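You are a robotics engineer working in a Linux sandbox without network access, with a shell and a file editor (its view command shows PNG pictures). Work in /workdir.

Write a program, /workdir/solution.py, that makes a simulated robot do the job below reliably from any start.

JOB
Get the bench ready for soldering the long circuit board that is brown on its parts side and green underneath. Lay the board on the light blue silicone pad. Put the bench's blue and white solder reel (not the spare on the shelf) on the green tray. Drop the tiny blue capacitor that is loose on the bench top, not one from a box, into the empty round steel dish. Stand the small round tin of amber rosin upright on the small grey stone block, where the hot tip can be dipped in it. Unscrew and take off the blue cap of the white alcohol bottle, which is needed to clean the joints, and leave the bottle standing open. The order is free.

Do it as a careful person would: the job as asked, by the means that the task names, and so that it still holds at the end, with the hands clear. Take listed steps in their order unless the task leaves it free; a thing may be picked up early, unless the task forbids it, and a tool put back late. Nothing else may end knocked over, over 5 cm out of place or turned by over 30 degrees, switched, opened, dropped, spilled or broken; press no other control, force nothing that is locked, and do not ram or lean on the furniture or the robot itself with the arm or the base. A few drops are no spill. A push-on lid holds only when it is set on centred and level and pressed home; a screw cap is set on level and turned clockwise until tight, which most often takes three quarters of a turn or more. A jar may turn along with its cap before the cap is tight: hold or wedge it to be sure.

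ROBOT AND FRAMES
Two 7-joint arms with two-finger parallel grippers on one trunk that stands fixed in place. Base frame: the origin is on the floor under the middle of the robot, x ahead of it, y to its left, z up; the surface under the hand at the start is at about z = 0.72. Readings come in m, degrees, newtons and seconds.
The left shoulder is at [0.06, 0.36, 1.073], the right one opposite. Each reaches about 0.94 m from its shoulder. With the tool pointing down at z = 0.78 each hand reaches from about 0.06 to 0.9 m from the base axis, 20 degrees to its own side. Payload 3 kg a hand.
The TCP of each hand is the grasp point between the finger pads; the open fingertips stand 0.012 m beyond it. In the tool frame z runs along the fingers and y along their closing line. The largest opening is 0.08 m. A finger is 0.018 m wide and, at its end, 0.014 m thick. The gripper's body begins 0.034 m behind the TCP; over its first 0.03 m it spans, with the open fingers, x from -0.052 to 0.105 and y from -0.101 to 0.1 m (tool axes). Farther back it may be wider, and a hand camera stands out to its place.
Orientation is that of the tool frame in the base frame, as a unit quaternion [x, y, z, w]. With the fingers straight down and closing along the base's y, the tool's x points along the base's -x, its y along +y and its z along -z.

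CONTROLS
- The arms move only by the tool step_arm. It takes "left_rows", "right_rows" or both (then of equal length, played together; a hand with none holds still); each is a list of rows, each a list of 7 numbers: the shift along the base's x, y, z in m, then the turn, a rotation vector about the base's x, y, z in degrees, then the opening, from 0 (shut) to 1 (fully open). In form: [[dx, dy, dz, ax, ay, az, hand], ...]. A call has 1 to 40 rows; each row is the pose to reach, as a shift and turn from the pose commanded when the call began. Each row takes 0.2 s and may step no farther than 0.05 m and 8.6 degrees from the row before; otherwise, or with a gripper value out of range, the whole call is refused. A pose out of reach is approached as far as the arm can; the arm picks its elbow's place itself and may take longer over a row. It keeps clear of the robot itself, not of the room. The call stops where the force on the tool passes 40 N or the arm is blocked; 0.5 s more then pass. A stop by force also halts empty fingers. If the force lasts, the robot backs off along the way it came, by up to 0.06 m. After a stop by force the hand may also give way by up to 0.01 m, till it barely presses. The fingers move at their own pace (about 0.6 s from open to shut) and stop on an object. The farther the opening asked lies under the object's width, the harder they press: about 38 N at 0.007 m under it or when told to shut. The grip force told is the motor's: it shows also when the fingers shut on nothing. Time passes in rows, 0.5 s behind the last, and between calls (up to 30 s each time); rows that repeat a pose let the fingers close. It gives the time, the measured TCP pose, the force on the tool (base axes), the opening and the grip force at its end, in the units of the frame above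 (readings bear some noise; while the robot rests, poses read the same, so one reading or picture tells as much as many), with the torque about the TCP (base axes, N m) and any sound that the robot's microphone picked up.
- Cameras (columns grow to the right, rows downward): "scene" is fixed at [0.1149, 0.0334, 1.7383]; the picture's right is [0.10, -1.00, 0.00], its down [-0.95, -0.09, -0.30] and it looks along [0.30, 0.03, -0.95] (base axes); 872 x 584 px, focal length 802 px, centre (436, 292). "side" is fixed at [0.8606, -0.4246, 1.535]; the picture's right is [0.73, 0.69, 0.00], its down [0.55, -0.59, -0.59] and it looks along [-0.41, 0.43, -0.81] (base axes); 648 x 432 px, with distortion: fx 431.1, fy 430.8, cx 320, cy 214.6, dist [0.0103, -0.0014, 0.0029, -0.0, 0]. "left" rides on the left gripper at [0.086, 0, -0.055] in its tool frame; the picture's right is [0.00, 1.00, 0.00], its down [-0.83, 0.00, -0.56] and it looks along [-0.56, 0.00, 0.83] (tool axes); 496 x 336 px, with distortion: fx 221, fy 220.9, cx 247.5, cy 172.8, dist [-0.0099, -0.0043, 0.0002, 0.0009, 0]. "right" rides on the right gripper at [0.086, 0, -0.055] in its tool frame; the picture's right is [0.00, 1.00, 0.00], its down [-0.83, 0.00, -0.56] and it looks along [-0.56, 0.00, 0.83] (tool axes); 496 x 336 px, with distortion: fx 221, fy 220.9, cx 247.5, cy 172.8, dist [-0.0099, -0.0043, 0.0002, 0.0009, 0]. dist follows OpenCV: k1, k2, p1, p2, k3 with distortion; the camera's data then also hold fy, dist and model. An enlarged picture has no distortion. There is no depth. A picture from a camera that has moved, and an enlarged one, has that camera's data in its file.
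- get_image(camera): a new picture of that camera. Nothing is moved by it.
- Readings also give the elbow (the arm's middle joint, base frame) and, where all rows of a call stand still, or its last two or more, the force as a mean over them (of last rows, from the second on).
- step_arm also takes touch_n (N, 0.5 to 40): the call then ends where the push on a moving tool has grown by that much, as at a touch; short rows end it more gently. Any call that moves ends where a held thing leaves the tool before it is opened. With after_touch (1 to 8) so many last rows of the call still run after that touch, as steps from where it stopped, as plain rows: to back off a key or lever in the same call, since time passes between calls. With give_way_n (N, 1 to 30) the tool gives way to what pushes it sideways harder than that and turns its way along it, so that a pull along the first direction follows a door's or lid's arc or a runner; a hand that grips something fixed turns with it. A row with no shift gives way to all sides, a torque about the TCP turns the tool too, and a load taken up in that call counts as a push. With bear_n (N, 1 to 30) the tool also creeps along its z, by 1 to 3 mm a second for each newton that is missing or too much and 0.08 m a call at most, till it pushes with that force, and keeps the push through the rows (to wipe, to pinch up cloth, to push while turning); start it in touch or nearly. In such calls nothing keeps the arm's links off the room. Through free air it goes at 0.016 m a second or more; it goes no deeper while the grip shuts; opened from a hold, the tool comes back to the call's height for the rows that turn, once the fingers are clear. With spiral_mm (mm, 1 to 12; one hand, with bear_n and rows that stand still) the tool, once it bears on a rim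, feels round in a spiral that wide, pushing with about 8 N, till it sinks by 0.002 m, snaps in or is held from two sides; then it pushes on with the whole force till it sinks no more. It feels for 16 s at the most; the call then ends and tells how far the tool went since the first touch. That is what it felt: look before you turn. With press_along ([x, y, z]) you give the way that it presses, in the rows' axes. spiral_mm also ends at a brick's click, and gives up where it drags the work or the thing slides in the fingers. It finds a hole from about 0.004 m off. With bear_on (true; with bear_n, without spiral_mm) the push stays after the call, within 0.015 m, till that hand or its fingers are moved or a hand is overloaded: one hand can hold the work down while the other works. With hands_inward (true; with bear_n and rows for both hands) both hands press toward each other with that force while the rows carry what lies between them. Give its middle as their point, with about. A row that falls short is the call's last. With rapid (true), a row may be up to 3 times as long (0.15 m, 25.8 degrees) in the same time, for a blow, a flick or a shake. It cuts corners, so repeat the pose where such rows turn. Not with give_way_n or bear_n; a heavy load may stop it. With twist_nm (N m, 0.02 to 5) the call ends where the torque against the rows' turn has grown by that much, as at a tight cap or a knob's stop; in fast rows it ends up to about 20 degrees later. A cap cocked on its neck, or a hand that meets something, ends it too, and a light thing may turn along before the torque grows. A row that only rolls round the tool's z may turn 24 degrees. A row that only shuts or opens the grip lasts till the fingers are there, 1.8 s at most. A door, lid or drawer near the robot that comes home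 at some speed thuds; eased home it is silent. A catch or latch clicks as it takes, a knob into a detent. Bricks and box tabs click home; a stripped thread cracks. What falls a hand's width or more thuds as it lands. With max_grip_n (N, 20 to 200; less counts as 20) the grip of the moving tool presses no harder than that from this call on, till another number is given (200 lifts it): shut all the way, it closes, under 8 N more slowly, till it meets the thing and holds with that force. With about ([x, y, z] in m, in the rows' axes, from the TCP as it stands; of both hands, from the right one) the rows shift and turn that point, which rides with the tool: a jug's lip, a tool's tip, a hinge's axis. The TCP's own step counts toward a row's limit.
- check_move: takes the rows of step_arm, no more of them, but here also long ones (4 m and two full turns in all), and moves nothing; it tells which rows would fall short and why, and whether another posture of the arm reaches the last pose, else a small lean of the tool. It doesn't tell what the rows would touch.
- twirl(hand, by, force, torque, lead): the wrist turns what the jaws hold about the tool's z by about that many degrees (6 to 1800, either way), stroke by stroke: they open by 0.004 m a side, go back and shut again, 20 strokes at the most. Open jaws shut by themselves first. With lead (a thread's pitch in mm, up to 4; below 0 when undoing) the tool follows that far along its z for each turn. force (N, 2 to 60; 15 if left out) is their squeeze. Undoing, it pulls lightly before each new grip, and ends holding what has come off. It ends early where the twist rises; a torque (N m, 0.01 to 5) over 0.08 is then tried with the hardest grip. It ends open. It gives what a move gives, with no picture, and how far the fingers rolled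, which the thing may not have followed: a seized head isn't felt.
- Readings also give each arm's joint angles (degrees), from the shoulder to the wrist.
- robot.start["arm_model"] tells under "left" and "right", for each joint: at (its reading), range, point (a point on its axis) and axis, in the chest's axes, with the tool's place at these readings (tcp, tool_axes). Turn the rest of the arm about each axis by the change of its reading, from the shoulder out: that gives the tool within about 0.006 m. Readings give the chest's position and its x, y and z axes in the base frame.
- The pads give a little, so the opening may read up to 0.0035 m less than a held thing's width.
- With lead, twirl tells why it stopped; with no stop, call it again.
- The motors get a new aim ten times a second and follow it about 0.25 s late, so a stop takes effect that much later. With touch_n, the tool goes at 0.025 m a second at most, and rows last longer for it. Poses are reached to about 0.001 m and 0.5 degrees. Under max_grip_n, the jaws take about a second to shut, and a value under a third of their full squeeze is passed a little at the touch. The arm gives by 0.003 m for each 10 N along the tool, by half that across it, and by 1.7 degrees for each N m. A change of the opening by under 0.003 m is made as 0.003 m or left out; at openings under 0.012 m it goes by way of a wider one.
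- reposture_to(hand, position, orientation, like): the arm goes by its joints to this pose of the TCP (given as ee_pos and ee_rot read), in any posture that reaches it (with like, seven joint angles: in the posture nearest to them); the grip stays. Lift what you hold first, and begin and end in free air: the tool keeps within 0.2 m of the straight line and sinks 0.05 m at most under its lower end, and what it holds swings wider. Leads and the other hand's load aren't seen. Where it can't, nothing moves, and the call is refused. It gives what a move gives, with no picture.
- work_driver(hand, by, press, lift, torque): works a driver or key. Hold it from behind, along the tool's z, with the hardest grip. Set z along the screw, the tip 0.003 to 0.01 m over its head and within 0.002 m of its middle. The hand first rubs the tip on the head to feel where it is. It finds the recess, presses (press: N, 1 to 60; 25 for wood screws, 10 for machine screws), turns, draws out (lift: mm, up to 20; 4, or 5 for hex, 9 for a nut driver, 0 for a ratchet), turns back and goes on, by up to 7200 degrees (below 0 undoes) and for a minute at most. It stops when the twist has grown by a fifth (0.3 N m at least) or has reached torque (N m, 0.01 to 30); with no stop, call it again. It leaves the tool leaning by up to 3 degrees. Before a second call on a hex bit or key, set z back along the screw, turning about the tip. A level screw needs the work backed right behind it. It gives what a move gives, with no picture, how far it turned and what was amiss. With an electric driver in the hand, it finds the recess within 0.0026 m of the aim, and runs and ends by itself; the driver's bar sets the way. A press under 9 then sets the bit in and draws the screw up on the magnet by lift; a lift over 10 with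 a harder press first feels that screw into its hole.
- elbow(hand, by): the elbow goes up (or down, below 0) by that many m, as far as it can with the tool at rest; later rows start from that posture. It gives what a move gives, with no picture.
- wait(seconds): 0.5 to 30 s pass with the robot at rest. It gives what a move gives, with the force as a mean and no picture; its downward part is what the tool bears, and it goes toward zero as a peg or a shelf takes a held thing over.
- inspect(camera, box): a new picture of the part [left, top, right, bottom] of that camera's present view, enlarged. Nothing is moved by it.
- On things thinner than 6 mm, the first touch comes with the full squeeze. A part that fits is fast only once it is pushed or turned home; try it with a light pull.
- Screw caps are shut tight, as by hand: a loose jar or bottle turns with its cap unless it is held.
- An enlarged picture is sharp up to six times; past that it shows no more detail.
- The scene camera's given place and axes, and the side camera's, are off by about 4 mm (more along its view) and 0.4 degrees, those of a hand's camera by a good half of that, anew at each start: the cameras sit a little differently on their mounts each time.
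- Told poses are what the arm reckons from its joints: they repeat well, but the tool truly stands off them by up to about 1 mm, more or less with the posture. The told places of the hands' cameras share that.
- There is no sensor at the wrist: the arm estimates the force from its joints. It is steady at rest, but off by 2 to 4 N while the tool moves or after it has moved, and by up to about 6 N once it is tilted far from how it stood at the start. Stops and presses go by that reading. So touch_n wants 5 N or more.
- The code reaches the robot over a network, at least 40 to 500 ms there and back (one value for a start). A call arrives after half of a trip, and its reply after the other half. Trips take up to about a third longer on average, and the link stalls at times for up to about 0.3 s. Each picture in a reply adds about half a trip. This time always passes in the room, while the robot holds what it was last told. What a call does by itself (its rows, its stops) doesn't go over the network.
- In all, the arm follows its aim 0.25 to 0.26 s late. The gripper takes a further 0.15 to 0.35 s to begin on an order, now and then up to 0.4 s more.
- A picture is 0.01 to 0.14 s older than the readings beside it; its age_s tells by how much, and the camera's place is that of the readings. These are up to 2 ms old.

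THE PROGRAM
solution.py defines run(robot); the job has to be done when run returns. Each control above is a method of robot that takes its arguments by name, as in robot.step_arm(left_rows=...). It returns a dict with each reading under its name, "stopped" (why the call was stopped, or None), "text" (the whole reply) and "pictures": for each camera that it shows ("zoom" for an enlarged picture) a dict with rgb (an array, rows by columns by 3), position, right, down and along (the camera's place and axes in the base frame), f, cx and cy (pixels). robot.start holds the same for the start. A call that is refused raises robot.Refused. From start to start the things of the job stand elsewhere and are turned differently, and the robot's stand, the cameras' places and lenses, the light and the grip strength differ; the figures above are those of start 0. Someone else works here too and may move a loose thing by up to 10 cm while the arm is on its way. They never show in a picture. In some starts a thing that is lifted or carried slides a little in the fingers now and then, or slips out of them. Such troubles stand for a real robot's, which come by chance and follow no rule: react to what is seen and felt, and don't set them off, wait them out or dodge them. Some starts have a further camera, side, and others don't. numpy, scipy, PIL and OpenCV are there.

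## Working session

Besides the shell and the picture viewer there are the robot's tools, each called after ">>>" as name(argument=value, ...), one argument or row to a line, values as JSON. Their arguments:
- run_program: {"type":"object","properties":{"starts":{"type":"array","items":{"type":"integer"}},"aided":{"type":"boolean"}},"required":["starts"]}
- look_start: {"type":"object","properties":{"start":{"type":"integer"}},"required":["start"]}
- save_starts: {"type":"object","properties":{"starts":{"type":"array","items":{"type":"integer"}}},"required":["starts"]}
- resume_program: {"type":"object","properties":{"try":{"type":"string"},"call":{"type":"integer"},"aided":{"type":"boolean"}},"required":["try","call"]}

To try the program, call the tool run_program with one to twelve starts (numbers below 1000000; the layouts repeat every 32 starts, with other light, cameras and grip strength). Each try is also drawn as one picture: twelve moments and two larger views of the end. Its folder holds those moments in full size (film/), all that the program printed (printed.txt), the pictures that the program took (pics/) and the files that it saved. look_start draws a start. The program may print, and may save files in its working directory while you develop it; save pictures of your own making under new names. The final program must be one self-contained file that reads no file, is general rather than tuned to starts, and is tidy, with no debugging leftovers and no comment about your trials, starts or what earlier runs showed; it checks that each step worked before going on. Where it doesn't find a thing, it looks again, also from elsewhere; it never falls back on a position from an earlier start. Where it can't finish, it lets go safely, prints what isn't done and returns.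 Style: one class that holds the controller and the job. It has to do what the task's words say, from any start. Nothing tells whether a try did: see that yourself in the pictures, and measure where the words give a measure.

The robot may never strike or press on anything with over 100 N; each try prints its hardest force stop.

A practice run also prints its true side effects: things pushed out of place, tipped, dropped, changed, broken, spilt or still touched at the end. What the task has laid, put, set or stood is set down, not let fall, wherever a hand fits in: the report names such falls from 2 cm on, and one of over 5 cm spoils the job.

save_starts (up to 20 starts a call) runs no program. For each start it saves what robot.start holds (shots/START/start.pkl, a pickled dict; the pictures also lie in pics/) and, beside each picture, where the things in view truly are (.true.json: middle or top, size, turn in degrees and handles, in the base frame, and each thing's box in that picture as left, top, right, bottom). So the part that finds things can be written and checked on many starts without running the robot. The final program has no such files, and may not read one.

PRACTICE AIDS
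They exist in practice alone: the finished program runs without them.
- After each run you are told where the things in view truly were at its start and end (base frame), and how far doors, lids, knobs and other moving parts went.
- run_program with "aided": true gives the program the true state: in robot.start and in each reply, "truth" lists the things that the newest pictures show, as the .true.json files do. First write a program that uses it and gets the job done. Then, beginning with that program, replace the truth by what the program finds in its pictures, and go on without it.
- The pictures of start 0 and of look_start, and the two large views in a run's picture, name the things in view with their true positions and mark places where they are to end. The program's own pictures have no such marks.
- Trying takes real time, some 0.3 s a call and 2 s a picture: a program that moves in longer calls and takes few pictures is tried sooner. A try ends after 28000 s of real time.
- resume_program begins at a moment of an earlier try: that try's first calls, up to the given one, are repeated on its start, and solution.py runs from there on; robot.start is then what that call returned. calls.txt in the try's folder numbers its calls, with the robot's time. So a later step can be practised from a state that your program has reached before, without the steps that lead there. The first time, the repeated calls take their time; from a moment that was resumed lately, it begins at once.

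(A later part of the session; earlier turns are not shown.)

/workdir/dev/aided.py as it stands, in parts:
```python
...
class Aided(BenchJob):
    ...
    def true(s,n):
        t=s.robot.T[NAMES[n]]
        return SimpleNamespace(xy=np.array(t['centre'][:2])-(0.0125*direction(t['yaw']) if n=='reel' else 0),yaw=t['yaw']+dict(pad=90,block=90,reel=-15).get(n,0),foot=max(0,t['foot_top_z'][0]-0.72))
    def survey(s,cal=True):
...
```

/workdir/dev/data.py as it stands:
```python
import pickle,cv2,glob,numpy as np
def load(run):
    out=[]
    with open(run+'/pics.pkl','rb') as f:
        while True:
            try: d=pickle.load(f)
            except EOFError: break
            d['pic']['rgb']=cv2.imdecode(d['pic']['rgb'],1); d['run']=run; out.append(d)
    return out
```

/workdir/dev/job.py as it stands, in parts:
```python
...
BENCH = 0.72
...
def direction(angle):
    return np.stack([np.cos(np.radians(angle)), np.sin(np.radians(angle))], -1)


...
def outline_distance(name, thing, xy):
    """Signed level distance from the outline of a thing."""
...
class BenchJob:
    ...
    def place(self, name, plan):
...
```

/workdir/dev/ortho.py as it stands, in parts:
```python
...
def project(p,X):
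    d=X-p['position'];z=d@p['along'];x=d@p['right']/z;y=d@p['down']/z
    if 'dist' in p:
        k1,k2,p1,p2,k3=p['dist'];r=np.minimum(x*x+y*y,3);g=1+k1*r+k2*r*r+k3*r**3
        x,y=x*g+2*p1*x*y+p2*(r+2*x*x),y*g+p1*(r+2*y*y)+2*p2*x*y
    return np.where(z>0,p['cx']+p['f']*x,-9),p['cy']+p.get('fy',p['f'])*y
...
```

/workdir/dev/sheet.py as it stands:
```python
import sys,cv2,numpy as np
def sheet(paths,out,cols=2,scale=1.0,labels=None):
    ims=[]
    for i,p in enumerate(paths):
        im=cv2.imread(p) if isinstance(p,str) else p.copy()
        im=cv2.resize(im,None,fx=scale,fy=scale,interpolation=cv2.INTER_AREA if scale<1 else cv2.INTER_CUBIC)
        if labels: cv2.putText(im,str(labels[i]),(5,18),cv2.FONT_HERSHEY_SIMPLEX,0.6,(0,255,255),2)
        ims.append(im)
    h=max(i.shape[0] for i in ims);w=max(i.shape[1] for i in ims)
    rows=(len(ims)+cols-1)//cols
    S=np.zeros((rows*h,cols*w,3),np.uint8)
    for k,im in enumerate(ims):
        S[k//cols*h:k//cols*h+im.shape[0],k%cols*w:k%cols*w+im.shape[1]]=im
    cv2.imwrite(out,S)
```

```bash
cd /workdir; dev/lg runs/009_start102 260 | awk '/PLAN capacitor/{f=1} /PLAN board/{f=0} f' | grep -v film | head -40; echo; grep -c SWING runs/009*/log.txt; grep -B1 SWING runs/009*/log.txt | sed 's/runs.009_start//; s/.log.txt//; s/, /,/g; s/F \[.*\] w//' | cut -c1-250 | grep -v '^--' | head -40
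```

```text
PLAN capacitor {'arm': 'left','tilt': 0,'along': 0,'pick': -180.0,'joints': [-0.52,0.58,0.26,2.34,-0.56,0.27,-2.9],'place': -300.0,'mark': -0.74} 0.5s
65 115 r 5 [0.6843,-0.2922,1.0005] F [-1.1,-0.4,-0.4] w 0.0538 0 q 20 18 -15 106 5 57 63
66 118 r 14 [0.3295,-0.5997,1.0999] F [-1.5,-0.5,0.0] w 0.0538 0 q -5 -41 -31 147 -21 71 -22
SWING True [-42. -35.   0. 148.   0.  67. -42.] 37
67 123 l 21 [0.5015,0.491,1.0434] F [0.1,0.7,0.5] w 0.0278 0 q 53 -32 -64 136 -35 63 -130
      * small capacitor [0.814,0.548,0.727] 98.0 0
      * small capacitor [0.82,0.55,0.732] 28.0 9
68 125 l 7 [0.5403,0.4438,0.9997] F [-0.2,0.6,1.3] w 0.0278 0 q 75 -33 -80 133 -38 60 -162
      * small capacitor [0.814,0.548,0.727] 98.0 0
      * small capacitor [0.82,0.55,0.732] 28.0 9
      * small capacitor [0.839,0.552,0.735] 111.0 26
SWING True [  -8.   -5.   -2.  136.   -0.   49. -190.] 82
69 127 l 7 [0.5392,0.4437,0.8193] F [0.9,-0.1,1.4] w 0.0278 0 q 104 -39 -119 135 -58 40 -151
      * small capacitor [0.814,0.548,0.727] 98.0 0
      * small capacitor [0.82,0.55,0.732] 28.0 9
70 inspect left sight capacitor 3.55 times
      * small capacitor [0.814,0.548,0.727] 98.0 0
      * small capacitor [0.82,0.55,0.732] 28.0 9
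71 129 l 5 [0.5397,0.4442,0.752] F [-0.1,-0.1,0.5] w 0.0278 0 q 113 -46 -131 131 -68 36 -145
      * small capacitor [0.814,0.548,0.727] 98.0 0
      * small capacitor [0.82,0.55,0.732] 28.0 9
72 132 l 11 [0.5397,0.4441,0.7344] F [0.1,-0.2,1.9] w 0.0278 0 q 115 -49 -133 129 -71 35 -143
      * small capacitor [0.814,0.548,0.727] 98.0 0
      * small capacitor [0.82,0.55,0.732] 28.0 9
73 134 l 3 [0.5397,0.4442,0.7344] F [0.1,-0.2,2.1] w 0.0086 34 q 115 -49 -133 129 -71 35 -143
      * small capacitor [0.814,0.548,0.727] 98.0 0
      * small capacitor [0.82,0.55,0.732] 28.0 9
74 135 l 3 [0.5399,0.4434,0.7457] F [1.1,-0.1,-0.1] w 0.0086 34 q 114 -47 -132 130 -68 35 -144
      * new blue capacitor [0.54,0.443,0.737] -82.0 0
      * small capacitor [0.814,0.548,0.727] 98.0 0
      * small capacitor [0.82,0.55,0.732] 28.0 9
75 139 l 21 [0.4325,0.4084,0.8261] F [-0.2,0.1,0.7] w 0.0086 34 q 74 -79 -97 152 -91 77 -209 left hand out of reach,approached as far as the arm can: row 14 (row 14: joint 7 at its end (1 is at the shoulder); short by 0.005 m and 3.0 degrees)
      * new blue capacitor [0.433,0.408,0.817] -142.0 0
      * small capacitor [0.814,0.548,0.727] 98.0 0
76 get_image scene search capacitor taken
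PLAN capacitor {'arm': 'right','tilt': 25,'along': 0,'pick': -120.0,'joints': [1.05,1.14,0.12,1.05,-0.24,0.53,-2.94],'place': -120.0,'mark': -0.84} 0.8s
77 142 l 5 [0.432,0.409,0.9999] F [-0.5,0.0,0.0] w 0.0086 34 q 76 -90 -68 148 -71 102 -208
      * new blue capacitor [0.432,0.409,0.991] -142.0 0
78 147 l 21 [0.3241,0.5411,1.1575] F [-1.0,-0.8,0.6] w 0.0086 34 q 31 -72 -39 146 -44 95 -106
      * new blue capacitor [0.325,0.542,1.149] -3.0 8

runs/009_start102/log.txt:12
runs/009_start103/log.txt:7
runs/009_start105/log.txt:10
runs/009_start106/log.txt:9
runs/009_start108/log.txt:14
runs/009_start109/log.txt:7
runs/009_start110/log.txt:7
runs/009_start111/log.txt:15
runs/009_start112/log.txt:7
runs/009_start113/log.txt:15
102-1 4 step r 14 [0.3297,-0.5998,1.0997]  0.0801 0 q -9 -40 -28 147 -19 70 -25
102:SWING True [-42. -35.   0. 148.   0.  67. -42.] 32
102-15 23 step l 14 [0.3298,0.6001,1.1001]  0.0801 0 q 2 -44 -37 146 -26 73 -19
102:SWING True [-41. -35.  -0. 148.  -0.  67. -41.] 43
102-29 43 step r 14 [0.3301,-0.6002,1.0996]  0.0801 0 q 16 -53 -46 145 -36 80 -9
102:SWING True [-42. -35.   0. 148.   0.  67. -42.] 57
102-49 84 step l 9 [0.3302,0.6004,1.0997]  0.058 0 q 1 -44 -36 146 -25 73 -19
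102:SWING True [-41. -35.  -0. 148.  -0.  67. -41.] 42
102-66 118 step r 14 [0.3295,-0.5997,1.0999]  0.0538 0 q -5 -41 -31 147 -21 71 -22
102:SWING True [-42. -35.   0. 148.   0.  67. -42.] 37
102-      * small capacitor [0.839,0.552,0.735] 111.0 26
102:SWING True [  -8.   -5.   -2.  136.   -0.   49. -190.] 82
102-      * new blue capacitor [0.329,0.601,1.09] 112.0 0
102:SWING True [-41. -35.  -0. 148.  -0.  67. -41.] 48
102-86 174 step r 17 [0.3296,-0.5998,1.1]  0.0278 0 q -10 -40 -27 147 -18 70 -25
102:SWING True [-42. -35.   0. 148.   0.  67. -42.] 32
102-      * new blue capacitor [-0.199,1.324,0.008] -86.0 27
102:SWING True [-43.  -2.  -0. 105.   1. 113.   2.] 46
102-90 181 step l 10 [0.3296,0.601,1.0994]  0.0278 0 q 0 -43 -36 146 -24 73 -20
102:SWING True [-41. -35.  -0. 148.  -0.  67. -41.] 41
102-110 219 step r 20 [0.3296,-0.6,1.0998]  0.0598 0 q -7 -41 -30 147 -20 71 -24
102:SWING True [-42. -35.   0. 148.   0.  67. -42.] 35
102-      * small capacitor [0.823,0.048,0.728] -87.0 0
102:SWING False [-41. -35.  -0. 148.  -0.  67. -41.] 88
103-15 19 step l 14 [0.3298,0.6004,1.0999]  0.0799 0 q 4 -46 -39 146 -28 74 -17
103:SWING True [-41. -35.  -0. 148.  -0.  67. -41.] 46
103-29 36 step r 14 [0.33,-0.6002,1.0997]  0.0799 0 q 7 -47 -41 146 -30 76 -15
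103:SWING True [-42. -35.   0. 148.   0.  67. -42.] 49
103-31 40 step r 14 [0.5215,-0.2331,1.0002]  0.064 0 q 56 -8 -40 137 -7 50 -64
103:SWING True [ 15.  -7.   0. 138.   0.  49. -69.] 41
103-63 96 step r 13 [0.3298,-0.6005,1.0999]  0.0538 0 q 5 -46 -39 146 -28 75 -17
103:SWING True [-42. -35.   0. 148.   0.  67. -42.] 47
103-65 103 step l 7 [0.6192,0.2204,0.9995]  0.0277 0 q 66 15 -54 118 16 54 -177
103:SWING True [  13.    9.    1.  118.   -0.   53. -166.] 56
103-152 258 step r 16 [0.3296,-0.6005,1.0997]  0.0446 0 q 3 -45 -38 146 -27 74 -18
103:SWING True [-42. -35.   0. 148.   0.  67. -42.] 45
103-167 280 step r 16 [0.3293,-0.6001,1.0999]  0.0799 0 q -3 -42 -33 147 -23 72 -21
103:SWING True [-42. -35.   0. 148.   0.  67. -42.] 39
105-1 3 step r 13 [0.3295,-0.6002,1.1004]  0.08 0 q -13 -39 -25 147 -16 70 -28
105:SWING True [-41. -35.  -0. 148.  -0.  67. -41.] 28
```

```bash
cd /workdir; cat > dev/lg <<'E'
#!/bin/sh
grep -v "film capac\|small capac\|^SWING True" $1/log.txt | sed 's/ step / /; s/, /,/g; s/alcohol //; s/green control //; s/np.float64//g; s/hand out of reach,approached as far as the arm can/OOR/; s/(1 is at the shoulder)//; s/stops so far.*//; s/hardest press of base,trunk or arm so far/HP/' | cut -c1-${2:-150}
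E
dev/lg runs/009_start102 200 | tail -14;echo; dev/lg runs/009_start102 200 | grep "PLAN bot"; dev/lg runs/009_start106 170 | grep "PLAN\|SWING\|OOR\|leant\|search" | head -20; echo;  dev/lg runs/009_start108 170 | grep "PLAN\|SWING\|OOR\|leant\|search\|passed" | head -20; echo; dev/lg runs/009_start110 200 | tail -5
```

```text
144 295 r 4 [0.4975,0.0086,0.8494] F [-2.0,3.9,-1.4] w 0.0294 34 q 27 38 20 97 -24 77 -12
      * bottle cap [0.497,0.005,0.845] 148.0 1
PULL 0.0032 1.4999999999999996 [0.4939 0.0054 0.7843]
145 297 r 9 [0.4978,0.0078,0.87] F [-2.1,1.2,-0.2] w 0.0294 34 q 27 36 20 97 -24 78 -13
      * bottle cap [0.497,0.005,0.866] 147.0 1
146 299 r 7 [0.568,0.0468,0.8901] F [-0.9,1.4,-1.5] w 0.0294 34 q 28 52 16 66 -7 93 12
      * bottle cap [0.566,0.045,0.886] 107.0 0
147 301 l 3 [0.4941,0.006,0.784] F [-0.9,-2.0,1.7] w 0.0801 0 q 51 49 10 112 -93 91 -19
148 303 l 7 [0.4429,-0.0237,0.7893] F [-0.3,-1.9,1.6] w 0.0801 0 q 55 49 13 112 -88 96 -19
149 305 l 6 [0.4425,-0.023,0.9995] F [-1.2,-0.5,1.6] w 0.0801 0 q 52 19 16 124 -83 95 -36
150 307 l 21 [0.4657,0.0725,0.9922] F [-2.2,0.1,1.5] w 0.0801 0 q 47 13 13 133 -81 91 -31 left OOR: row 3 (row 3: the arm would meet the other arm; short by 0.005 m and 1.0 degrees) the right upper ar
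      * bottle cap [0.538,0.043,0.854] 107.0 15
SWING False [-41. -35.  -0. 148.  -0.  67. -41.] 88
151 step_arm REFUSED row 1 steps farther than a row can; nothing moved

PLAN bottle ('left',(-150.0),(-0.12),array([ 67., 48., -0.,112.,-82., 88.,-20.]),array([39.,38., 0.,95., 4.,77., 6.])) 0.3s
PLAN reel {'arm': 'right','tilt': 0,'along': 0,'pick': 76.0,'joints': [0.37,0.62,0.09,2.21,-0.16,0.31,-0.73],'place': 75.0,'mark': -0.41} 0.2s
PLAN tin {'arm': 'right','tilt': 0,'along': 0,'pick': 120.0,'joints': [0.15,1.21,0.0,1.0,-0.0,0.93,-1.95],'place': 135.0,'mark': -0.47} 0.2s
PLAN capacitor {'arm': 'right','tilt': 0,'along': 0,'pick': 150.0,'joints': [0.98,0.74,-0.01,1.95,0.01,0.45,-1.66],'place': 105.0,'mark': -0.08} 0.3s
PLAN board {'arm': 'right','tilt': 0,'along': 0,'pick': 103.0,'joints': [1.09,1.08,-0.0,1.27,0.0,0.79,-0.71],'place': 27.0,'mark': -0.45} 0.2s
PLAN bottle ('right',(-15.0),(-1.18),array([ 21., 76.,  1., 55., 45.,123., 33.]),array([ 39., 18., -0.,135.,-94., 11.,-65.])) 0.3s
113 180 l 12 [0.4423,-0.0005,0.8459] F [0.9,-2.1,0.2] w 0.0297 40 q 30 19 16 133 -69 34 -56 left OOR: row 11 (row 11: the arm would meet the other arm; short by 0.0 m and
114 181 l 4 [0.4423,-0.0005,0.8459] F [0.8,-2.1,0.3] w 0.0297 39 q 30 19 16 133 -69 34 -56 left OOR: row 2 (row 2: the arm would meet the other arm; short by 0.003 m and 
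115 181 l 2 [0.4423,-0.0005,0.8459] F [0.8,-2.0,0.2] w 0.0297 39 q 30 19 16 133 -69 34 -56 left OOR: row 1 (row 1: the arm would meet the other arm; short by 0.001 m and 
119 191 l 12 [0.4424,-0.0005,0.8466] F [-0.1,-3.8,0.1] w 0.0298 39 q 45 18 1 134 -65 30 -59 left OOR: row 11 (row 11: the arm would meet the other arm; short by 0.001 m a
120 192 l 3 [0.442,-0.0006,0.8465] F [0.5,-3.6,-0.2] w 0.0298 39 q 45 18 1 134 -65 30 -59 left OOR: row 1 (row 1: the arm would meet the other arm; short by 0.002 m and 4
121 192 l 3 [0.4421,-0.0006,0.8465] F [0.5,-3.6,0.0] w 0.0298 39 q 45 18 1 134 -65 30 -59 left OOR: row 1 (row 1: the arm would meet the other arm; short by 0.001 m and 4
125 201 l 13 [0.4415,-0.0004,0.8457] F [-0.9,-4.1,-0.8] w 0.0296 39 q 50 18 -4 134 -63 29 -60 left OOR: row 12 (row 12: the arm would meet the other arm; short by 0.001 m
126 202 l 4 [0.4415,-0.0002,0.8457] F [0.2,-5.0,-1.0] w 0.0296 39 q 50 18 -4 134 -63 29 -59 left OOR: row 2 (row 2: the arm would meet the other arm; short by 0.003 m and
127 203 l 2 [0.4415,-0.0002,0.8457] F [0.2,-5.1,-1.2] w 0.0296 39 q 50 18 -4 134 -63 29 -59 left OOR: row 1 (row 1: the arm would meet the other arm; short by 0.001 m and
131 213 l 13 [0.443,-0.0006,0.8469] F [1.7,-2.8,0.5] w 0.0294 39 q 43 18 3 134 -64 31 -57 left OOR: row 12 (row 12: the arm would meet the other arm; short by 0.0 m and 5
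132 214 l 3 [0.4432,-0.0007,0.8469] F [1.9,-2.5,0.2] w 0.0294 39 q 43 18 3 134 -65 31 -57 left OOR: row 2 (row 2: the arm would meet the other arm; short by 0.004 m and 6
133 214 l 2 [0.4432,-0.0008,0.8469] F [2.0,-2.5,0.1] w 0.0294 39 q 43 18 3 134 -65 31 -57 left OOR: row 1 (row 1: the arm would meet the other arm; short by 0.002 m and 6
137 223 l 12 [0.4422,-0.0008,0.8451] F [0.1,-2.4,0.6] w 0.0295 39 q 47 18 -1 134 -63 31 -58 left OOR: row 11 (row 11: the arm would meet the other arm; short by 0.0 m and
138 224 l 4 [0.4423,-0.0008,0.8452] F [0.0,-2.2,0.5] w 0.0295 39 q 47 18 -1 134 -63 30 -58 left OOR: row 2 (row 2: the arm would meet the other arm; short by 0.004 m and 
139 225 l 2 [0.4423,-0.0008,0.8453] F [0.1,-2.3,0.5] w 0.0295 39 q 47 18 -1 134 -63 30 -58 left OOR: row 1 (row 1: the arm would meet the other arm; short by 0.0 m and 6.

PLAN reel {'arm': 'left','tilt': 0,'along': 0,'pick': -62.0,'joints': [0.77,0.69,-0.07,2.05,0.11,0.4,-0.47],'place': -90.0,'mark': -0.36} 0.2s
38 get_image scene search reel taken
PLAN reel {'arm': 'left','tilt': 0,'along': 0,'pick': 238.0,'joints': [0.6,0.69,0.08,2.05,-0.12,0.4,-1.35],'place': 210.0,'mark': -0.41} 0.2s
47 get_image scene search reel taken
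PLAN reel {'arm': 'left','tilt': 0,'along': 0,'pick': -92.0,'joints': [0.61,0.69,0.07,2.05,-0.11,0.4,-0.84],'place': -120.0,'mark': -0.43} 0.2s
56 get_image scene search reel taken
PLAN reel {'arm': 'left','tilt': 0,'along': 0,'pick': 58.0,'joints': [0.97,0.72,-0.25,2.04,0.39,0.43,1.43],'place': 15.0,'mark': -0.57} 0.5s
66 get_image scene search reel taken
PLAN reel {'arm': 'left','tilt': 15,'along': 0,'pick': 58.0,'joints': [0.74,0.7,-0.07,2.02,0.69,0.49,1.07],'place': 30.0,'mark': -0.62} 0.5s
73 get_image scene search reel taken
PLAN tin {'arm': 'right','tilt': 0,'along': 0,'pick': -180.0,'joints': [0.12,0.69,0.16,2.05,-0.26,0.41,-2.65],'place': -195.0,'mark': -0.0} 0.2s
PLAN capacitor {'arm': 'right','tilt': 15,'along': 0,'pick': 105.0,'joints': [1.1,0.77,-0.02,1.83,-0.24,0.75,-0.55],'place': 165.0,'mark': -0.74} 0.9s
PLAN board {'arm': 'left','tilt': 0,'along': 0.06,'pick': -95.0,'joints': [0.62,0.58,0.11,2.34,-0.25,0.24,-0.7],'place': -76.0,'mark': -2.24} 1.2s
PLAN bottle ('left',(90.0),(-1.16),array([ -0., 34.,  1.,155., 91., 85., -9.]),array([ 65., 18.,  0.,135., 94., 12., 65.])) 0.3s

84 inspect left sight capacitor 3.51 times
PLAN board {'arm': 'left','tilt': 0,'along': 0,'pick': 96.0,'joints': [0.17,0.51,-0.3,2.57,-2.07,-0.17,-2.62],'place': 183.0,'mark': -0.68} 0.2s
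85 144 l 5 [0.5082,0.1998,0.9998] F [1.4,1.2,2.0] w 0.0663 0 q 106 -46 -79 134 -50 68 -155
86 148 l 16 [0.4331,0.3601,1.0] F [1.8,0.7,1.2] w 0.0663 0 q 70 -81 -65 162 -85 83 -209
87 step_arm REFUSED row 1 steps farther than a row can; nothing moved
```

```bash
cd /workdir; dev/lg runs/009_start102 600 | grep "^150 "; dev/lg runs/009_start108 260 | sed -n '/^31 /,/^48 /p;/^71 /,/^73 /p'; grep -h "40 N" runs/009_start108/log.txt | cut -c1-300|head -3; python - <<'E'
import sys; sys.path.insert(0,'dev')
from sheet import *; import glob
f=sorted(glob.glob('runs/009_start102/film/*'));print(f[-4:])
g=sorted(glob.glob('runs/009_start106/film/*'))
h=sorted(glob.glob('runs/009_start108/film/*'))
sheet([f[10],f[11],g[7],h[2]],'view/a.png',2,0.8)
E
```

```text
150 307 l 21 [0.4657,0.0725,0.9922] F [-2.2,0.1,1.5] w 0.0801 0 q 47 13 13 133 -81 91 -31 left OOR: row 3 (row 3: the arm would meet the other arm; short by 0.005 m and 1.0 degrees) the right upper arm leant on something,up to 216 N HP: 210 N 
31 52 l 19 [0.5054,-0.0069,0.9997] F [-0.9,0.9,-0.6] w 0.0639 0 q 40 9 -1 118 0 53 -23
32 54 l 7 [0.5053,-0.007,0.8195] F [-0.6,-1.0,-0.5] w 0.0639 0 q 43 28 -3 121 3 31 -25
33 inspect left sight reel 2.27 times
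34 56 l 4 [0.5051,-0.0071,0.76] F [-1.4,0.0,-1.9] w 0.0639 0 q 42 36 -2 119 4 25 -25
35 60 l 15 [0.5056,-0.0074,0.7378] F [-0.9,0.6,-0.2] w 0.0639 0 q 42 39 -2 118 4 23 -25 TOUCH row 14
36 61 l 3 [0.5062,-0.007,0.7373] F [-0.7,1.0,0.7] w 0.0643 1 q 42 39 -3 118 3 23 -25 TOUCH row 3 
37 63 l 6 [0.5055,-0.0073,0.8186] F [-0.4,-0.2,-2.3] w 0.0639 0 q 42 28 -2 121 2 31 -24
38 get_image scene search reel taken
PLAN reel {'arm': 'left','tilt': 0,'along': 0,'pick': 238.0,'joints': [0.6,0.69,0.08,2.05,-0.12,0.4,-1.35],'place': 210.0,'mark': -0.41} 0.2s
39 66 l 6 [0.505,-0.0076,0.9999] F [0.0,0.5,-1.7] w 0.0639 0 q 41 9 -2 118 0 53 -23
40 69 l 10 [0.506,-0.0078,1.0] F [-1.1,0.4,-1.1] w 0.0639 0 q 36 10 3 117 -0 53 -82
41 71 l 7 [0.5054,-0.0073,0.8182] F [0.2,0.0,-1.2] w 0.0639 0 q 38 28 1 121 -1 31 -82
42 inspect left sight reel 2.25 times
43 73 l 4 [0.5054,-0.0073,0.7597] F [-0.5,-1.2,-0.7] w 0.0639 0 q 38 36 1 119 -2 25 -82
44 77 l 14 [0.5061,-0.0078,0.7378] F [-1.0,-0.6,0.3] w 0.0639 0 q 39 39 0 118 -0 23 -82 TOUCH row 13
45 78 l 3 [0.5059,-0.0075,0.7375] F [-1.0,0.2,0.9] w 0.0639 0 q 39 39 0 118 -0 22 -82 TOUCH row 3 
46 80 l 6 [0.5061,-0.007,0.8186] F [0.2,-0.9,-2.0] w 0.0639 0 q 38 28 2 121 -1 31 -82
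47 get_image scene search reel taken
PLAN reel {'arm': 'left','tilt': 0,'along': 0,'pick': -92.0,'joints': [0.61,0.69,0.07,2.05,-0.11,0.4,-0.84],'place': -120.0,'mark': -0.43} 0.2s
48 83 l 6 [0.5057,-0.0072,1.0] F [-0.4,0.3,-2.6] w 0.0639 0 q 36 9 4 117 -0 53 -82
71 127 l 3 [0.5076,-0.0051,0.7391] F [-0.7,-0.2,0.8] w 0.0639 0 q 32 39 6 117 28 24 69 TOUCH row 3 
72 129 l 6 [0.5193,0.0134,0.8176] F [-1.3,-0.7,-2.4] w 0.0639 0 q 32 28 3 121 26 33 71
73 get_image scene search reel taken
171 346 step r 11 [0.3541, -0.0242, 0.7348] F [-0.6, -0.3, 1.2] w 0.0296 39 q 104 45 -50 142 120 50 44 stops so far: 1, the hardest at 40 N stopped in row 9 (right hand): the force on the tool passed its limit at 40 N (the readings are from after the stop); the commanded pose is now the measured one
172 348 step r 3 [0.3542, -0.0242, 0.7348] F [-1.0, -0.2, 1.1] w 0.0439 0 q 104 45 -50 142 120 50 44 stops so far: 1, the hardest at 40 N
173 350 step r 7 [0.3546, -0.0662, 0.8078] F [0.6, 0.0, 1.1] w 0.0439 0 q 111 28 -63 151 107 44 45 stops so far: 1, the hardest at 40 N
['runs/009_start102/film/08_181s.png', 'runs/009_start102/film/09_214s.png', 'runs/009_start102/film/10_267s.png', 'runs/009_start102/film/11_308s.png']
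```

View /workdir/view/a.png

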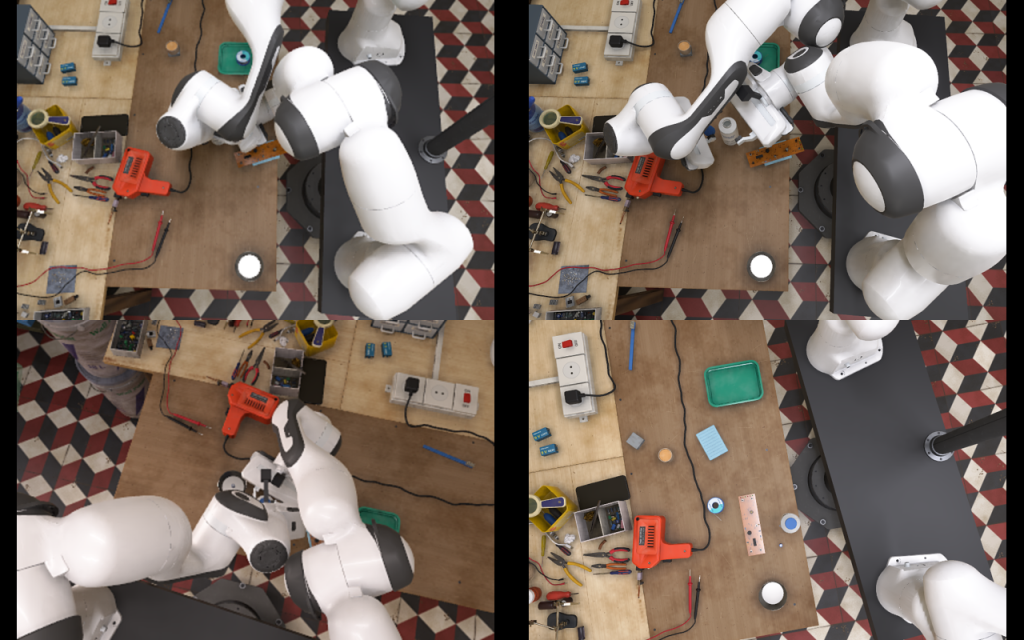

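```bash
cd /workdir/dev; cat > c1.py <<'E'
from data import *; from job import *; from ortho import project
def P(p): return {k:(np.array(v) if isinstance(v,list) else v) for k,v in p.items()}
def samp(p,X):
    u,v=project(p,X);ok=(u>1)&(u<494)&(v>1)&(v<329)
    return p['rgb'][v[ok].astype(int),u[ok].astype(int)].astype(float)
g=np.stack(np.meshgrid(np.arange(.42,.72,.01),np.arange(-.3,.3,.01),[.72]),-1).reshape(-1,3)
disc=lambda t,r,h: np.c_[np.array(t['centre'][:2])+r*np.random.RandomState(0).uniform(-.7,.7,(60,2)),np.full(60,.72+h)]
for run in sorted(glob.glob('../runs/009*')):
    D=load(run)
    for cam in SIDES:
        V=[d for d in D if d['cam']==cam and d['tag']=='survey'];T=[d for d in D if d['tag']=='scene'][0]['T']
        W=[samp(P(d['pic']),g) for d in V];w=np.median(np.vstack(W),0)
        out=[]
        for n,r,h in(('block',.01,.014),('pad',.02,.008),('tin',.008,.022),('cap',.008,.125)):
            s=np.vstack([samp(P(d['pic']),disc(T[n],r,h)) for d in V])
            out.append((np.median(s,0)/w*[130,100,75]).round().astype(int).tolist() if len(s) else None)
        print(run[-3:],cam[0],w.astype(int).tolist(),[int(np.median(x[:,0])) for x in W if len(x)>150],str(out).replace(', ',','))
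E
python c1.py
```

```text
102 l [156, 120, 88] [152, 151, 161, 155, 160, 161, 144, 156] [None,[147,178,191],[208,162,108],[75,111,169]]
102 r [160, 132, 102] [162, 151, 163, 167, 137, 167, 151, 164] [[127,118,112],[153,172,175],[206,180,151],[74,102,150]]
103 l [161, 115, 87] [155, 167, 164, 150, 178, 140, 166, 150] [None,[164,202,216],[201,147,93],[61,107,174]]
103 r [154, 125, 104] [153, 164, 156, 156, 140, 168, 145, 143] [[125,121,115],[144,172,177],[215,160,101],[49,79,123]]
105 l [139, 112, 84] [146, 135, 139, 122, 142, 134, 142, 146] [[146,144,142],[157,191,207],[214,157,101],[77,114,177]]
105 r [124, 100, 75] [123, 129, 109, 123, 122, 126, 120, 129] [[128,123,117],[142,170,182],[199,143,88],[72,109,169]]
106 l [151, 110, 82] [157, 149, 151, 147, 153, 136, 155, 150] [[127,129,128],[159,200,219],[197,149,94],[80,124,193]]
106 r [143, 112, 85] [144, 143, 139, 148, 124, 156, 135, 148] [[135,130,126],[147,175,185],[196,140,86],[86,123,184]]
108 l [153, 120, 95] [156, 161, 164, 135, 147, 153, 155, 142] [[149,148,146],[143,176,188],[217,168,105],[75,110,165]]
108 r [138, 113, 88] [135, 135, 136, 141, 133, 149, 142, 135] [[131,127,124],[143,171,181],[208,154,99],[74,117,181]]
109 l [158, 124, 97] [154, 152, 169, 148, 166, 155, 153, 164] [[156,153,150],[155,187,196],[209,168,106],[60,102,162]]
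109 r [148, 115, 89] [142, 153, 139, 156, 132, 162, 148, 143] [[130,123,118],[145,171,180],[196,140,87],[42,68,110]]
110 l [144, 111, 90] [152, 137, 165, 144, 142, 148, 136, 134] [[161,159,156],[147,180,191],[230,179,112],[69,105,162]]
110 r [140, 113, 91] [144, 137, 126, 148, 142, 135, 143, 140] [[136,128,123],[146,172,180],[208,151,95],[69,101,153]]
111 l [111, 89, 72] [113, 108, 106, 107, 113, 113, 111, 120] [None,[150,185,199],[204,148,91],None]
111 r [116, 102, 86] [113, 114, 102, 123, 111, 122, 105, 119] [[123,115,110],[137,157,163],[218,147,89],[61,89,137]]
112 l [134, 98, 73] [129, 130, 146, 137, 138, 135, 128, 124] [None,[155,195,214],[231,173,110],[60,105,177]]
112 r [126, 96, 73] [129, 126, 124, 124, 120, 134, 116, 129] [[121,118,113],[162,197,210],[203,147,95],[73,105,160]]
113 l [128, 98, 79] [130, 123, 135, 135, 127, 134, 127, 116] [[140,141,137],[151,188,197],[221,163,102],[56,96,155]]
113 r [123, 106, 91] [133, 127, 126, 122, 105, 133, 112, 119] [[136,127,122],[156,180,185],[219,153,94],[55,87,135]]
```

```bash
cd /workdir/dev; cat > see0.py <<'E'
from types import SimpleNamespace
import cv2, numpy as np
from scipy import ndimage
from scipy.optimize import least_squares
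from scipy.spatial.transform import Rotation
from job import BENCH, direction, wrapped
def make_view(p):
    lens=np.array([[p['f'],0,p['cx']-0.5],[0,p['f'],p['cy']-0.5],[0,0,1]])
    return SimpleNamespace(rgb=p['rgb'],lens=lens,place=np.array(p['position']),axes=np.array([p['right'],p['down'],p['along']]))
def mounted(view,mount):
    return SimpleNamespace(**{**vars(view),'place':view.place+mount[:3]@view.axes,'axes':Rotation.from_rotvec(mount[3:]).as_matrix()@view.axes})
def on_bench(view,pixels):
    rays=np.column_stack([pixels,np.ones(len(pixels))])@np.linalg.inv(view.lens@view.axes).T
    return view.place[:2]+rays[:,:2]*(BENCH-view.place[2])/rays[:,2:]
def calibrate(views):
    sift=cv2.SIFT_create(500,contrastThreshold=0.015)
    marks=[sift.detectAndCompute(v.rgb,None) for v in views]
    pairs=[]
    for i in range(len(views)):
        for j in range(i):
            a,b=views[i],views[j]
            if np.linalg.norm(a.place-b.place)<0.03: continue
            m=cv2.BFMatcher(crossCheck=True).match(marks[i][1],marks[j][1])
            pa=np.array([marks[i][0][k.queryIdx].pt for k in m]);pb=np.array([marks[j][0][k.trainIdx].pt for k in m])
            near=np.linalg.norm(on_bench(a,pa)-on_bench(b,pb),axis=1)<0.025
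            pairs.append((a,b,pa[near],pb[near]))
    def res(m):
        out=[]
        for a,b,pa,pb in pairs:
            d=on_bench(mounted(a,m),pa)-on_bench(mounted(b,m),pb)
            base=(a.place-b.place)[:2];base/=np.linalg.norm(base)
            out+=[d@[-base[1],base[0]]/0.0005,d@base/0.001]
        return np.concatenate(out+[m/[.003,.003,.004,.005,.005,.005]])
    m=np.zeros(6)
    for f in(4,1): 
        r=least_squares(res,m,loss='cauchy',f_scale=f,x_scale=0.003);m=r.x
    return m,len(r.fun)//2,np.median(np.abs(r.fun))
if __name__=='__main__':
    from data import *
    for run in sorted(glob.glob('../runs/009*')):
        D=load(run)
        for cam in('left','right'):
            V=[make_view(d['pic']) for d in D if d['cam']==cam and d['tag']=='survey']
            m,n,e=calibrate(V);print(run[-3:],cam[0],(m*1000).round(1),n,round(e,2))
E
time python see0.py
```

```text
102 l [ 3.3 -1.6 -1.8  0.2  1.5 -4.8] 325 1.97
102 r [ 1.9 -2.5 -1.8 -1.   0.9 -2.2] 272 2.0
103 l [ 1.1 -0.4  3.8  1.2 -2.4  1.8] 242 1.89
103 r [ 3.6  0.1 -0.9  3.1  6.8  0.2] 324 1.79
105 l [ 1.3 -1.2  0.4  1.9 -2.1  7.9] 150 1.51
105 r [-0.6 -1.9 -2.7 -0.1  2.1 -2.8] 279 3.95
106 l [-0.  -1.7  1.1  4.5 -0.1  2.3] 255 1.94
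106 r [ 4.3 -2.1 -2.8  0.8  2.  -3.7] 377 2.2
108 l [-0.5 -0.8 -1.5 -8.1  2.6  5.1] 263 1.66
108 r [ 1.3  2.   2.6 -2.6 -0.   2. ] 366 2.25
109 l [ 2.2  0.9 -0.7 -0.7 -0.6 11. ] 219 1.51
109 r [ 2.4  2.7 -0.2 -3.5  0.5 -1.9] 425 1.95
110 l [-0.6 -2.6 -3.2  6.4  0.5  1.4] 272 2.0
110 r [ 1.  -0.5 -2.9 -3.3  5.3  1.8] 298 1.86
111 l [-0.7  0.4  2.6  2.5 -5.6 -0.6] 265 3.08
111 r [-0.2  1.1  4.   0.6 -2.9  2.2] 198 2.17
112 l [ 1.7  0.7  2.6 -2.2 -0.6  1.5] 315 1.59
112 r [-1.5  1.2  4.3 -6.2  1.1  1.3] 331 2.25
113 l [ 1.5 -0.6  2.7 -1.4 -0.6  1.8] 404 1.54
113 r [-2.   0.1  1.8  2.6  0.7 -5.7] 275 2.65
real	0m10.798s
user	0m13.849s
sys	0m0.532s
```

```bash
cd /workdir/dev; cat > v2.py <<'E'
import sys
from data import *; from sheet import *
ims=[]
for tag in sys.argv[1:]:
    row=[]
    for run in sorted(glob.glob('../runs/009*'))[1:]:
        t,k=tag.split(':')
        c=[d for d in load(run) if d['tag']==t]
        if c: row.append(c[int(k)]['pic']['rgb'][:,83:414,::-1])
    ims+=row[:8]
sheet(ims,'../view/a.png',8,0.58)
E
python v2.py "sight tin:0" "sight tin:-1" "sight capacitor:0" "sight capacitor:-1" "sight dish:0" "sight bottle:-1"
```

```text
(no output)
```

View /workdir/view/a.png

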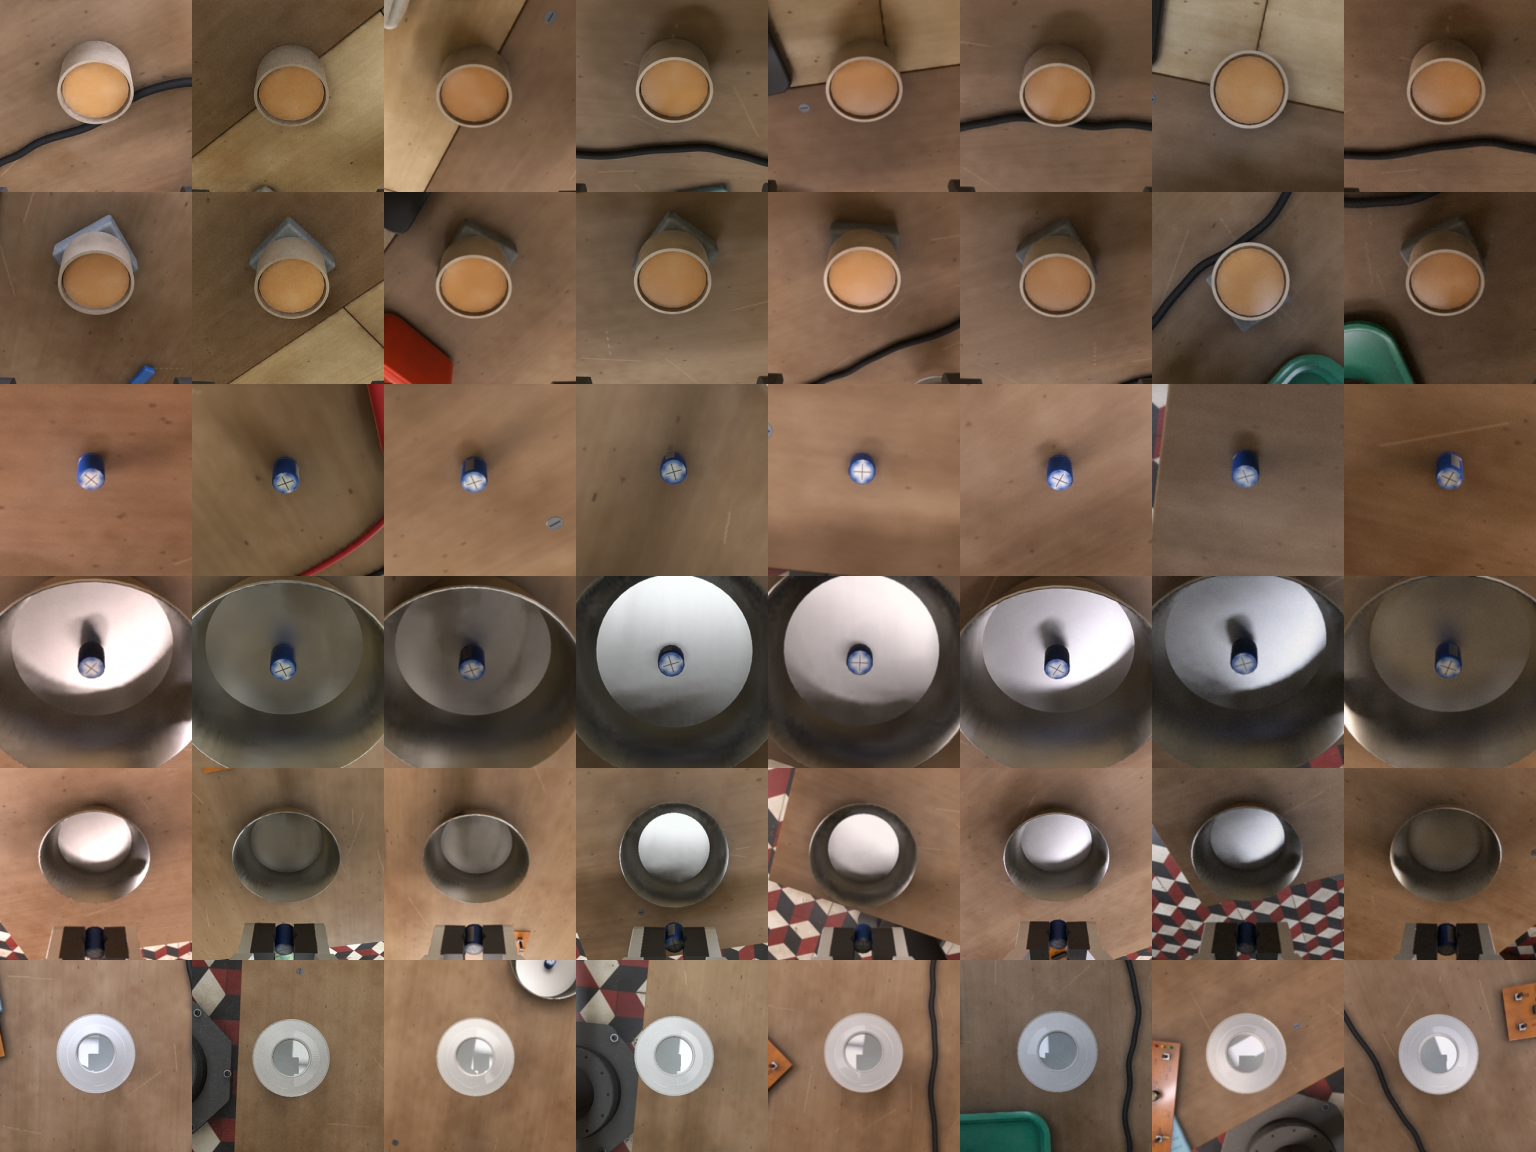

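```bash
cd /workdir/dev; cat > prep.py <<'E'
"""builds cache of calibrated, colour-balanced views with truth"""
from data import *; from see0 import *; from job import SHAPES,outline_distance
import os,sys
def pix(v,X):
    q=(X-v.place)@(v.lens@v.axes).T;return q[...,:2]/q[...,2:]
def samp(v,X):
    u=pix(v,X);ok=(u>1).all(1)&(u<[494,329]).all(1);u=u[ok].round().astype(int)
    return v.rgb[u[:,1],u[:,0]].astype(float)
def thing(T,n):
    t=T[n]
    return t and SimpleNamespace(xy=np.array(t['centre'][:2])-(0.0125*direction(t['yaw']) if n=='reel' else 0),yaw=t['yaw']+dict(pad=90,block=90,reel=-15).get(n,0),foot=max(0,t['foot_top_z'][0]-0.72),tilt=t['tilt'])
def get(run):
    D=load(run);g=np.stack(np.meshgrid(np.arange(.42,.72,.01),np.arange(-.3,.3,.01),[.72]),-1).reshape(-1,3)
    out=[];T0=[d for d in D if d['tag']=='scene'][0]['T']
    for cam in('left','right'):
        V=[make_view(d['pic']) for d in D if d['cam']==cam and d['tag'] in('survey','cal')]
        f=run+'/mount_%s.npy'%cam
        if not os.path.exists(f): np.save(f,calibrate(V)[0])
        m=np.load(f);gain=[130,102,78]/np.median(np.vstack([samp(v,g) for v in V]),0)
        for d in D:
            if d['cam']==cam:
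                v=mounted(make_view(d['pic']),m);v.gain=gain;v.tag=d['tag'];v.arm=cam;v.n=d['n'];v.reading=d['reading']
                T=T0 if d['tag']=='survey' else d['T'];v.T={n:thing(T,n) for n in T};out.append(v)
    return sorted(out,key=lambda v:v.n)
RUNS=sorted(glob.glob('../runs/00[789]*'))
if __name__=='__main__':
    P=[('tray',.004,-1,-.01),('pad',.008,-1,-.003),('board',.003,-1,-.003),('reel',.02,-.011,-.003),('reel',.02,-1,-.015),('dish',.033,-1,-.003),('dish',.033,.003,.01),('tin',.022,-1,-.007),('tin',.022,.001,.006),('block',.014,-1,-.003),('block',0,.012,.02),('capacitor',.0115,-1,-.001),('capacitor',.004,-1,-.001),('capacitor',0,.012,.02),('cap',.014,-1,-.002),('bottle',.1,-.007,-.002)]
    S={}
    for run in RUNS:
        for v in get(run):
            for p in P:
                n,h,a,b=p
                if v.tag in('survey','sight '+n) and v.T[n] and (v.T[n].foot<.002 or n=='cap'):
                    t=v.T[n];xy=t.xy+np.random.uniform(-1,1,(600,2))*(SHAPES[n][0][0]+max(b,0));d=outline_distance(n,t,xy);xy=xy[(d>a)&(d<b)][:100]
                    c=np.log(samp(v,np.c_[xy,np.full(len(xy),.72+t.foot+h)])*v.gain+8)
                    S.setdefault((p,v.tag[:5]),[]).append(np.c_[c[:,0]-c[:,2],c[:,1]-c[:,0]/2-c[:,2]/2,c.max(1,initial=0)-np.log(138)])
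    for k in sorted(S):
        x=np.vstack(S[k]);print('%-34s'%str(k[0]).replace(' ',''),k[1],*[' '.join('%4d'%a for a in np.percentile(x[:,i],[5,25,50,75,95])*100)+' |' for i in range(3)])
E
python prep.py
```

```text
('block',0,0.012,0.02)             sight   25   46   52   59   69 |   -2    0    0    2    5 |  -60  -34  -25  -10   19 |
('block',0,0.012,0.02)             surve   33   47   51   54   59 |   -2    0    0    2    5 |  -33  -15   -5    2   33 |
('block',0.014,-1,-0.003)          sight    4    7    8   11   15 |   -2   -1    0    0    2 |  -38  -28  -20  -12    0 |
('block',0.014,-1,-0.003)          surve   -1    1    4    7   10 |   -2   -1    0    0    1 |  -16   -5    0    7   15 |
('board',0.003,-1,-0.003)          sight   14   67  123  148  170 |   -6   -1   10   20   29 |  -88  -14    0   13   35 |
('board',0.003,-1,-0.003)          surve    8   39   83  120  149 |   -5   -3    1   11   21 |  -49    8   19   30   48 |
('bottle',0.1,-0.007,-0.002)       sight  -86    0    4    8   13 |   -3   -1    0    0    1 |    8   28   35   42   53 |
('bottle',0.1,-0.007,-0.002)       surve  -90   -2    2    6   12 |   -4   -1    0    0    2 |   15   26   32   39   50 |
('cap',0.014,-1,-0.002)            sight  -88  -80  -75  -65  -56 |   -7   -4   -3   -1    0 |   -5    6   13   18   24 |
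('cap',0.014,-1,-0.002)            surve -104  -91  -83  -78  -68 |   -4   -2   -1    0    3 |   -6   19   26   30   36 |
('capacitor',0,0.012,0.02)         sight   39   44   47   54   67 |    0    0    1    2    4 |  -35  -21  -11   -1    8 |
('capacitor',0,0.012,0.02)         surve   37   41   45   48   53 |    0    0    1    2    3 |  -16   -2    4   10   19 |
('capacitor',0.004,-1,-0.001)      sight -101  -70  -23    0   10 |  -12   -6   -3    0    0 |  -93  -51    0   22   40 |
('capacitor',0.004,-1,-0.001)      surve  -76  -28  -15   -7    0 |  -15   -8   -4   -1    0 |  -71  -21   20   35   46 |
('capacitor',0.0115,-1,-0.001)     sight  -48  -17   -1    6   37 |   -8   -3   -1    0    1 |  -33   -6   10   26   39 |
('capacitor',0.0115,-1,-0.001)     surve  -20  -11   -6   -1   15 |   -6   -4   -2   -1    0 |  -11   11   27   37   48 |
('dish',0.033,-1,-0.003)           sight    2   10   21   28   39 |   -1    0    1    3    6 | -102  -80  -52  -18   50 |
('dish',0.033,-1,-0.003)           surve    0    4   10   18   28 |   -1    0    0    2    4 |  -90  -65  -16   21   56 |
('dish',0.033,0.003,0.01)          sight   35   40   45   52   62 |   -1    0    0    1    3 |  -63  -35  -15   -1   17 |
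('dish',0.033,0.003,0.01)          surve   31   38   41   46   56 |   -1    0    0    1    3 |  -72  -35  -16   -3   13 |
('pad',0.008,-1,-0.003)            sight    4   89  125  149  178 |   -5    1   10   19   31 | -133  -47  -17   -3   13 |
('pad',0.008,-1,-0.003)            surve  -34  -29  -26  -23  -16 |    3    5    5    6    8 |   24   33   38   44   51 |
('reel',0.02,-1,-0.015)            sight -105  -77  -43   -2   27 |  -19  -13   -8   -2    1 | -203 -157 -115  -78   24 |
('reel',0.02,-1,-0.015)            surve -102  -52   -8   14   24 |  -17  -10   -5   -3    0 | -155 -107  -86  -68   -3 |
('reel',0.02,-0.011,-0.003)        sight  -80  -71   -7   -3    6 |   -3    0    1   35   39 |  -25    9   20   28   38 |
('reel',0.02,-0.011,-0.003)        surve  -80  -53  -10   -1    5 |   -2    0    1   23   36 |   17   32   42   50   59 |
('tin',0.022,-1,-0.007)            sight   56   72   78   82   92 |    0    3    5    6    8 |  -10   12   18   30   43 |
('tin',0.022,-1,-0.007)            surve   34   64   69   74   80 |    1    4    5    7    8 |   27   38   43   47   53 |
('tin',0.022,0.001,0.006)          sight   33   43   49   59   69 |   -2    0    0    3    6 |  -75  -47  -32  -17   16 |
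('tin',0.022,0.001,0.006)          surve   30   39   44   48   58 |   -1    0    0    2    5 |  -52  -25   -9    6   32 |
('tray',0.004,-1,-0.01)            sight  -92  -74  -62  -50  -12 |    4   43   51   58   67 |  -73  -40  -29  -19    1 |
('tray',0.004,-1,-0.01)            surve  -87  -72  -61  -49  -17 |   16   43   50   57   64 |  -35  -15   -7    2   17 |
```

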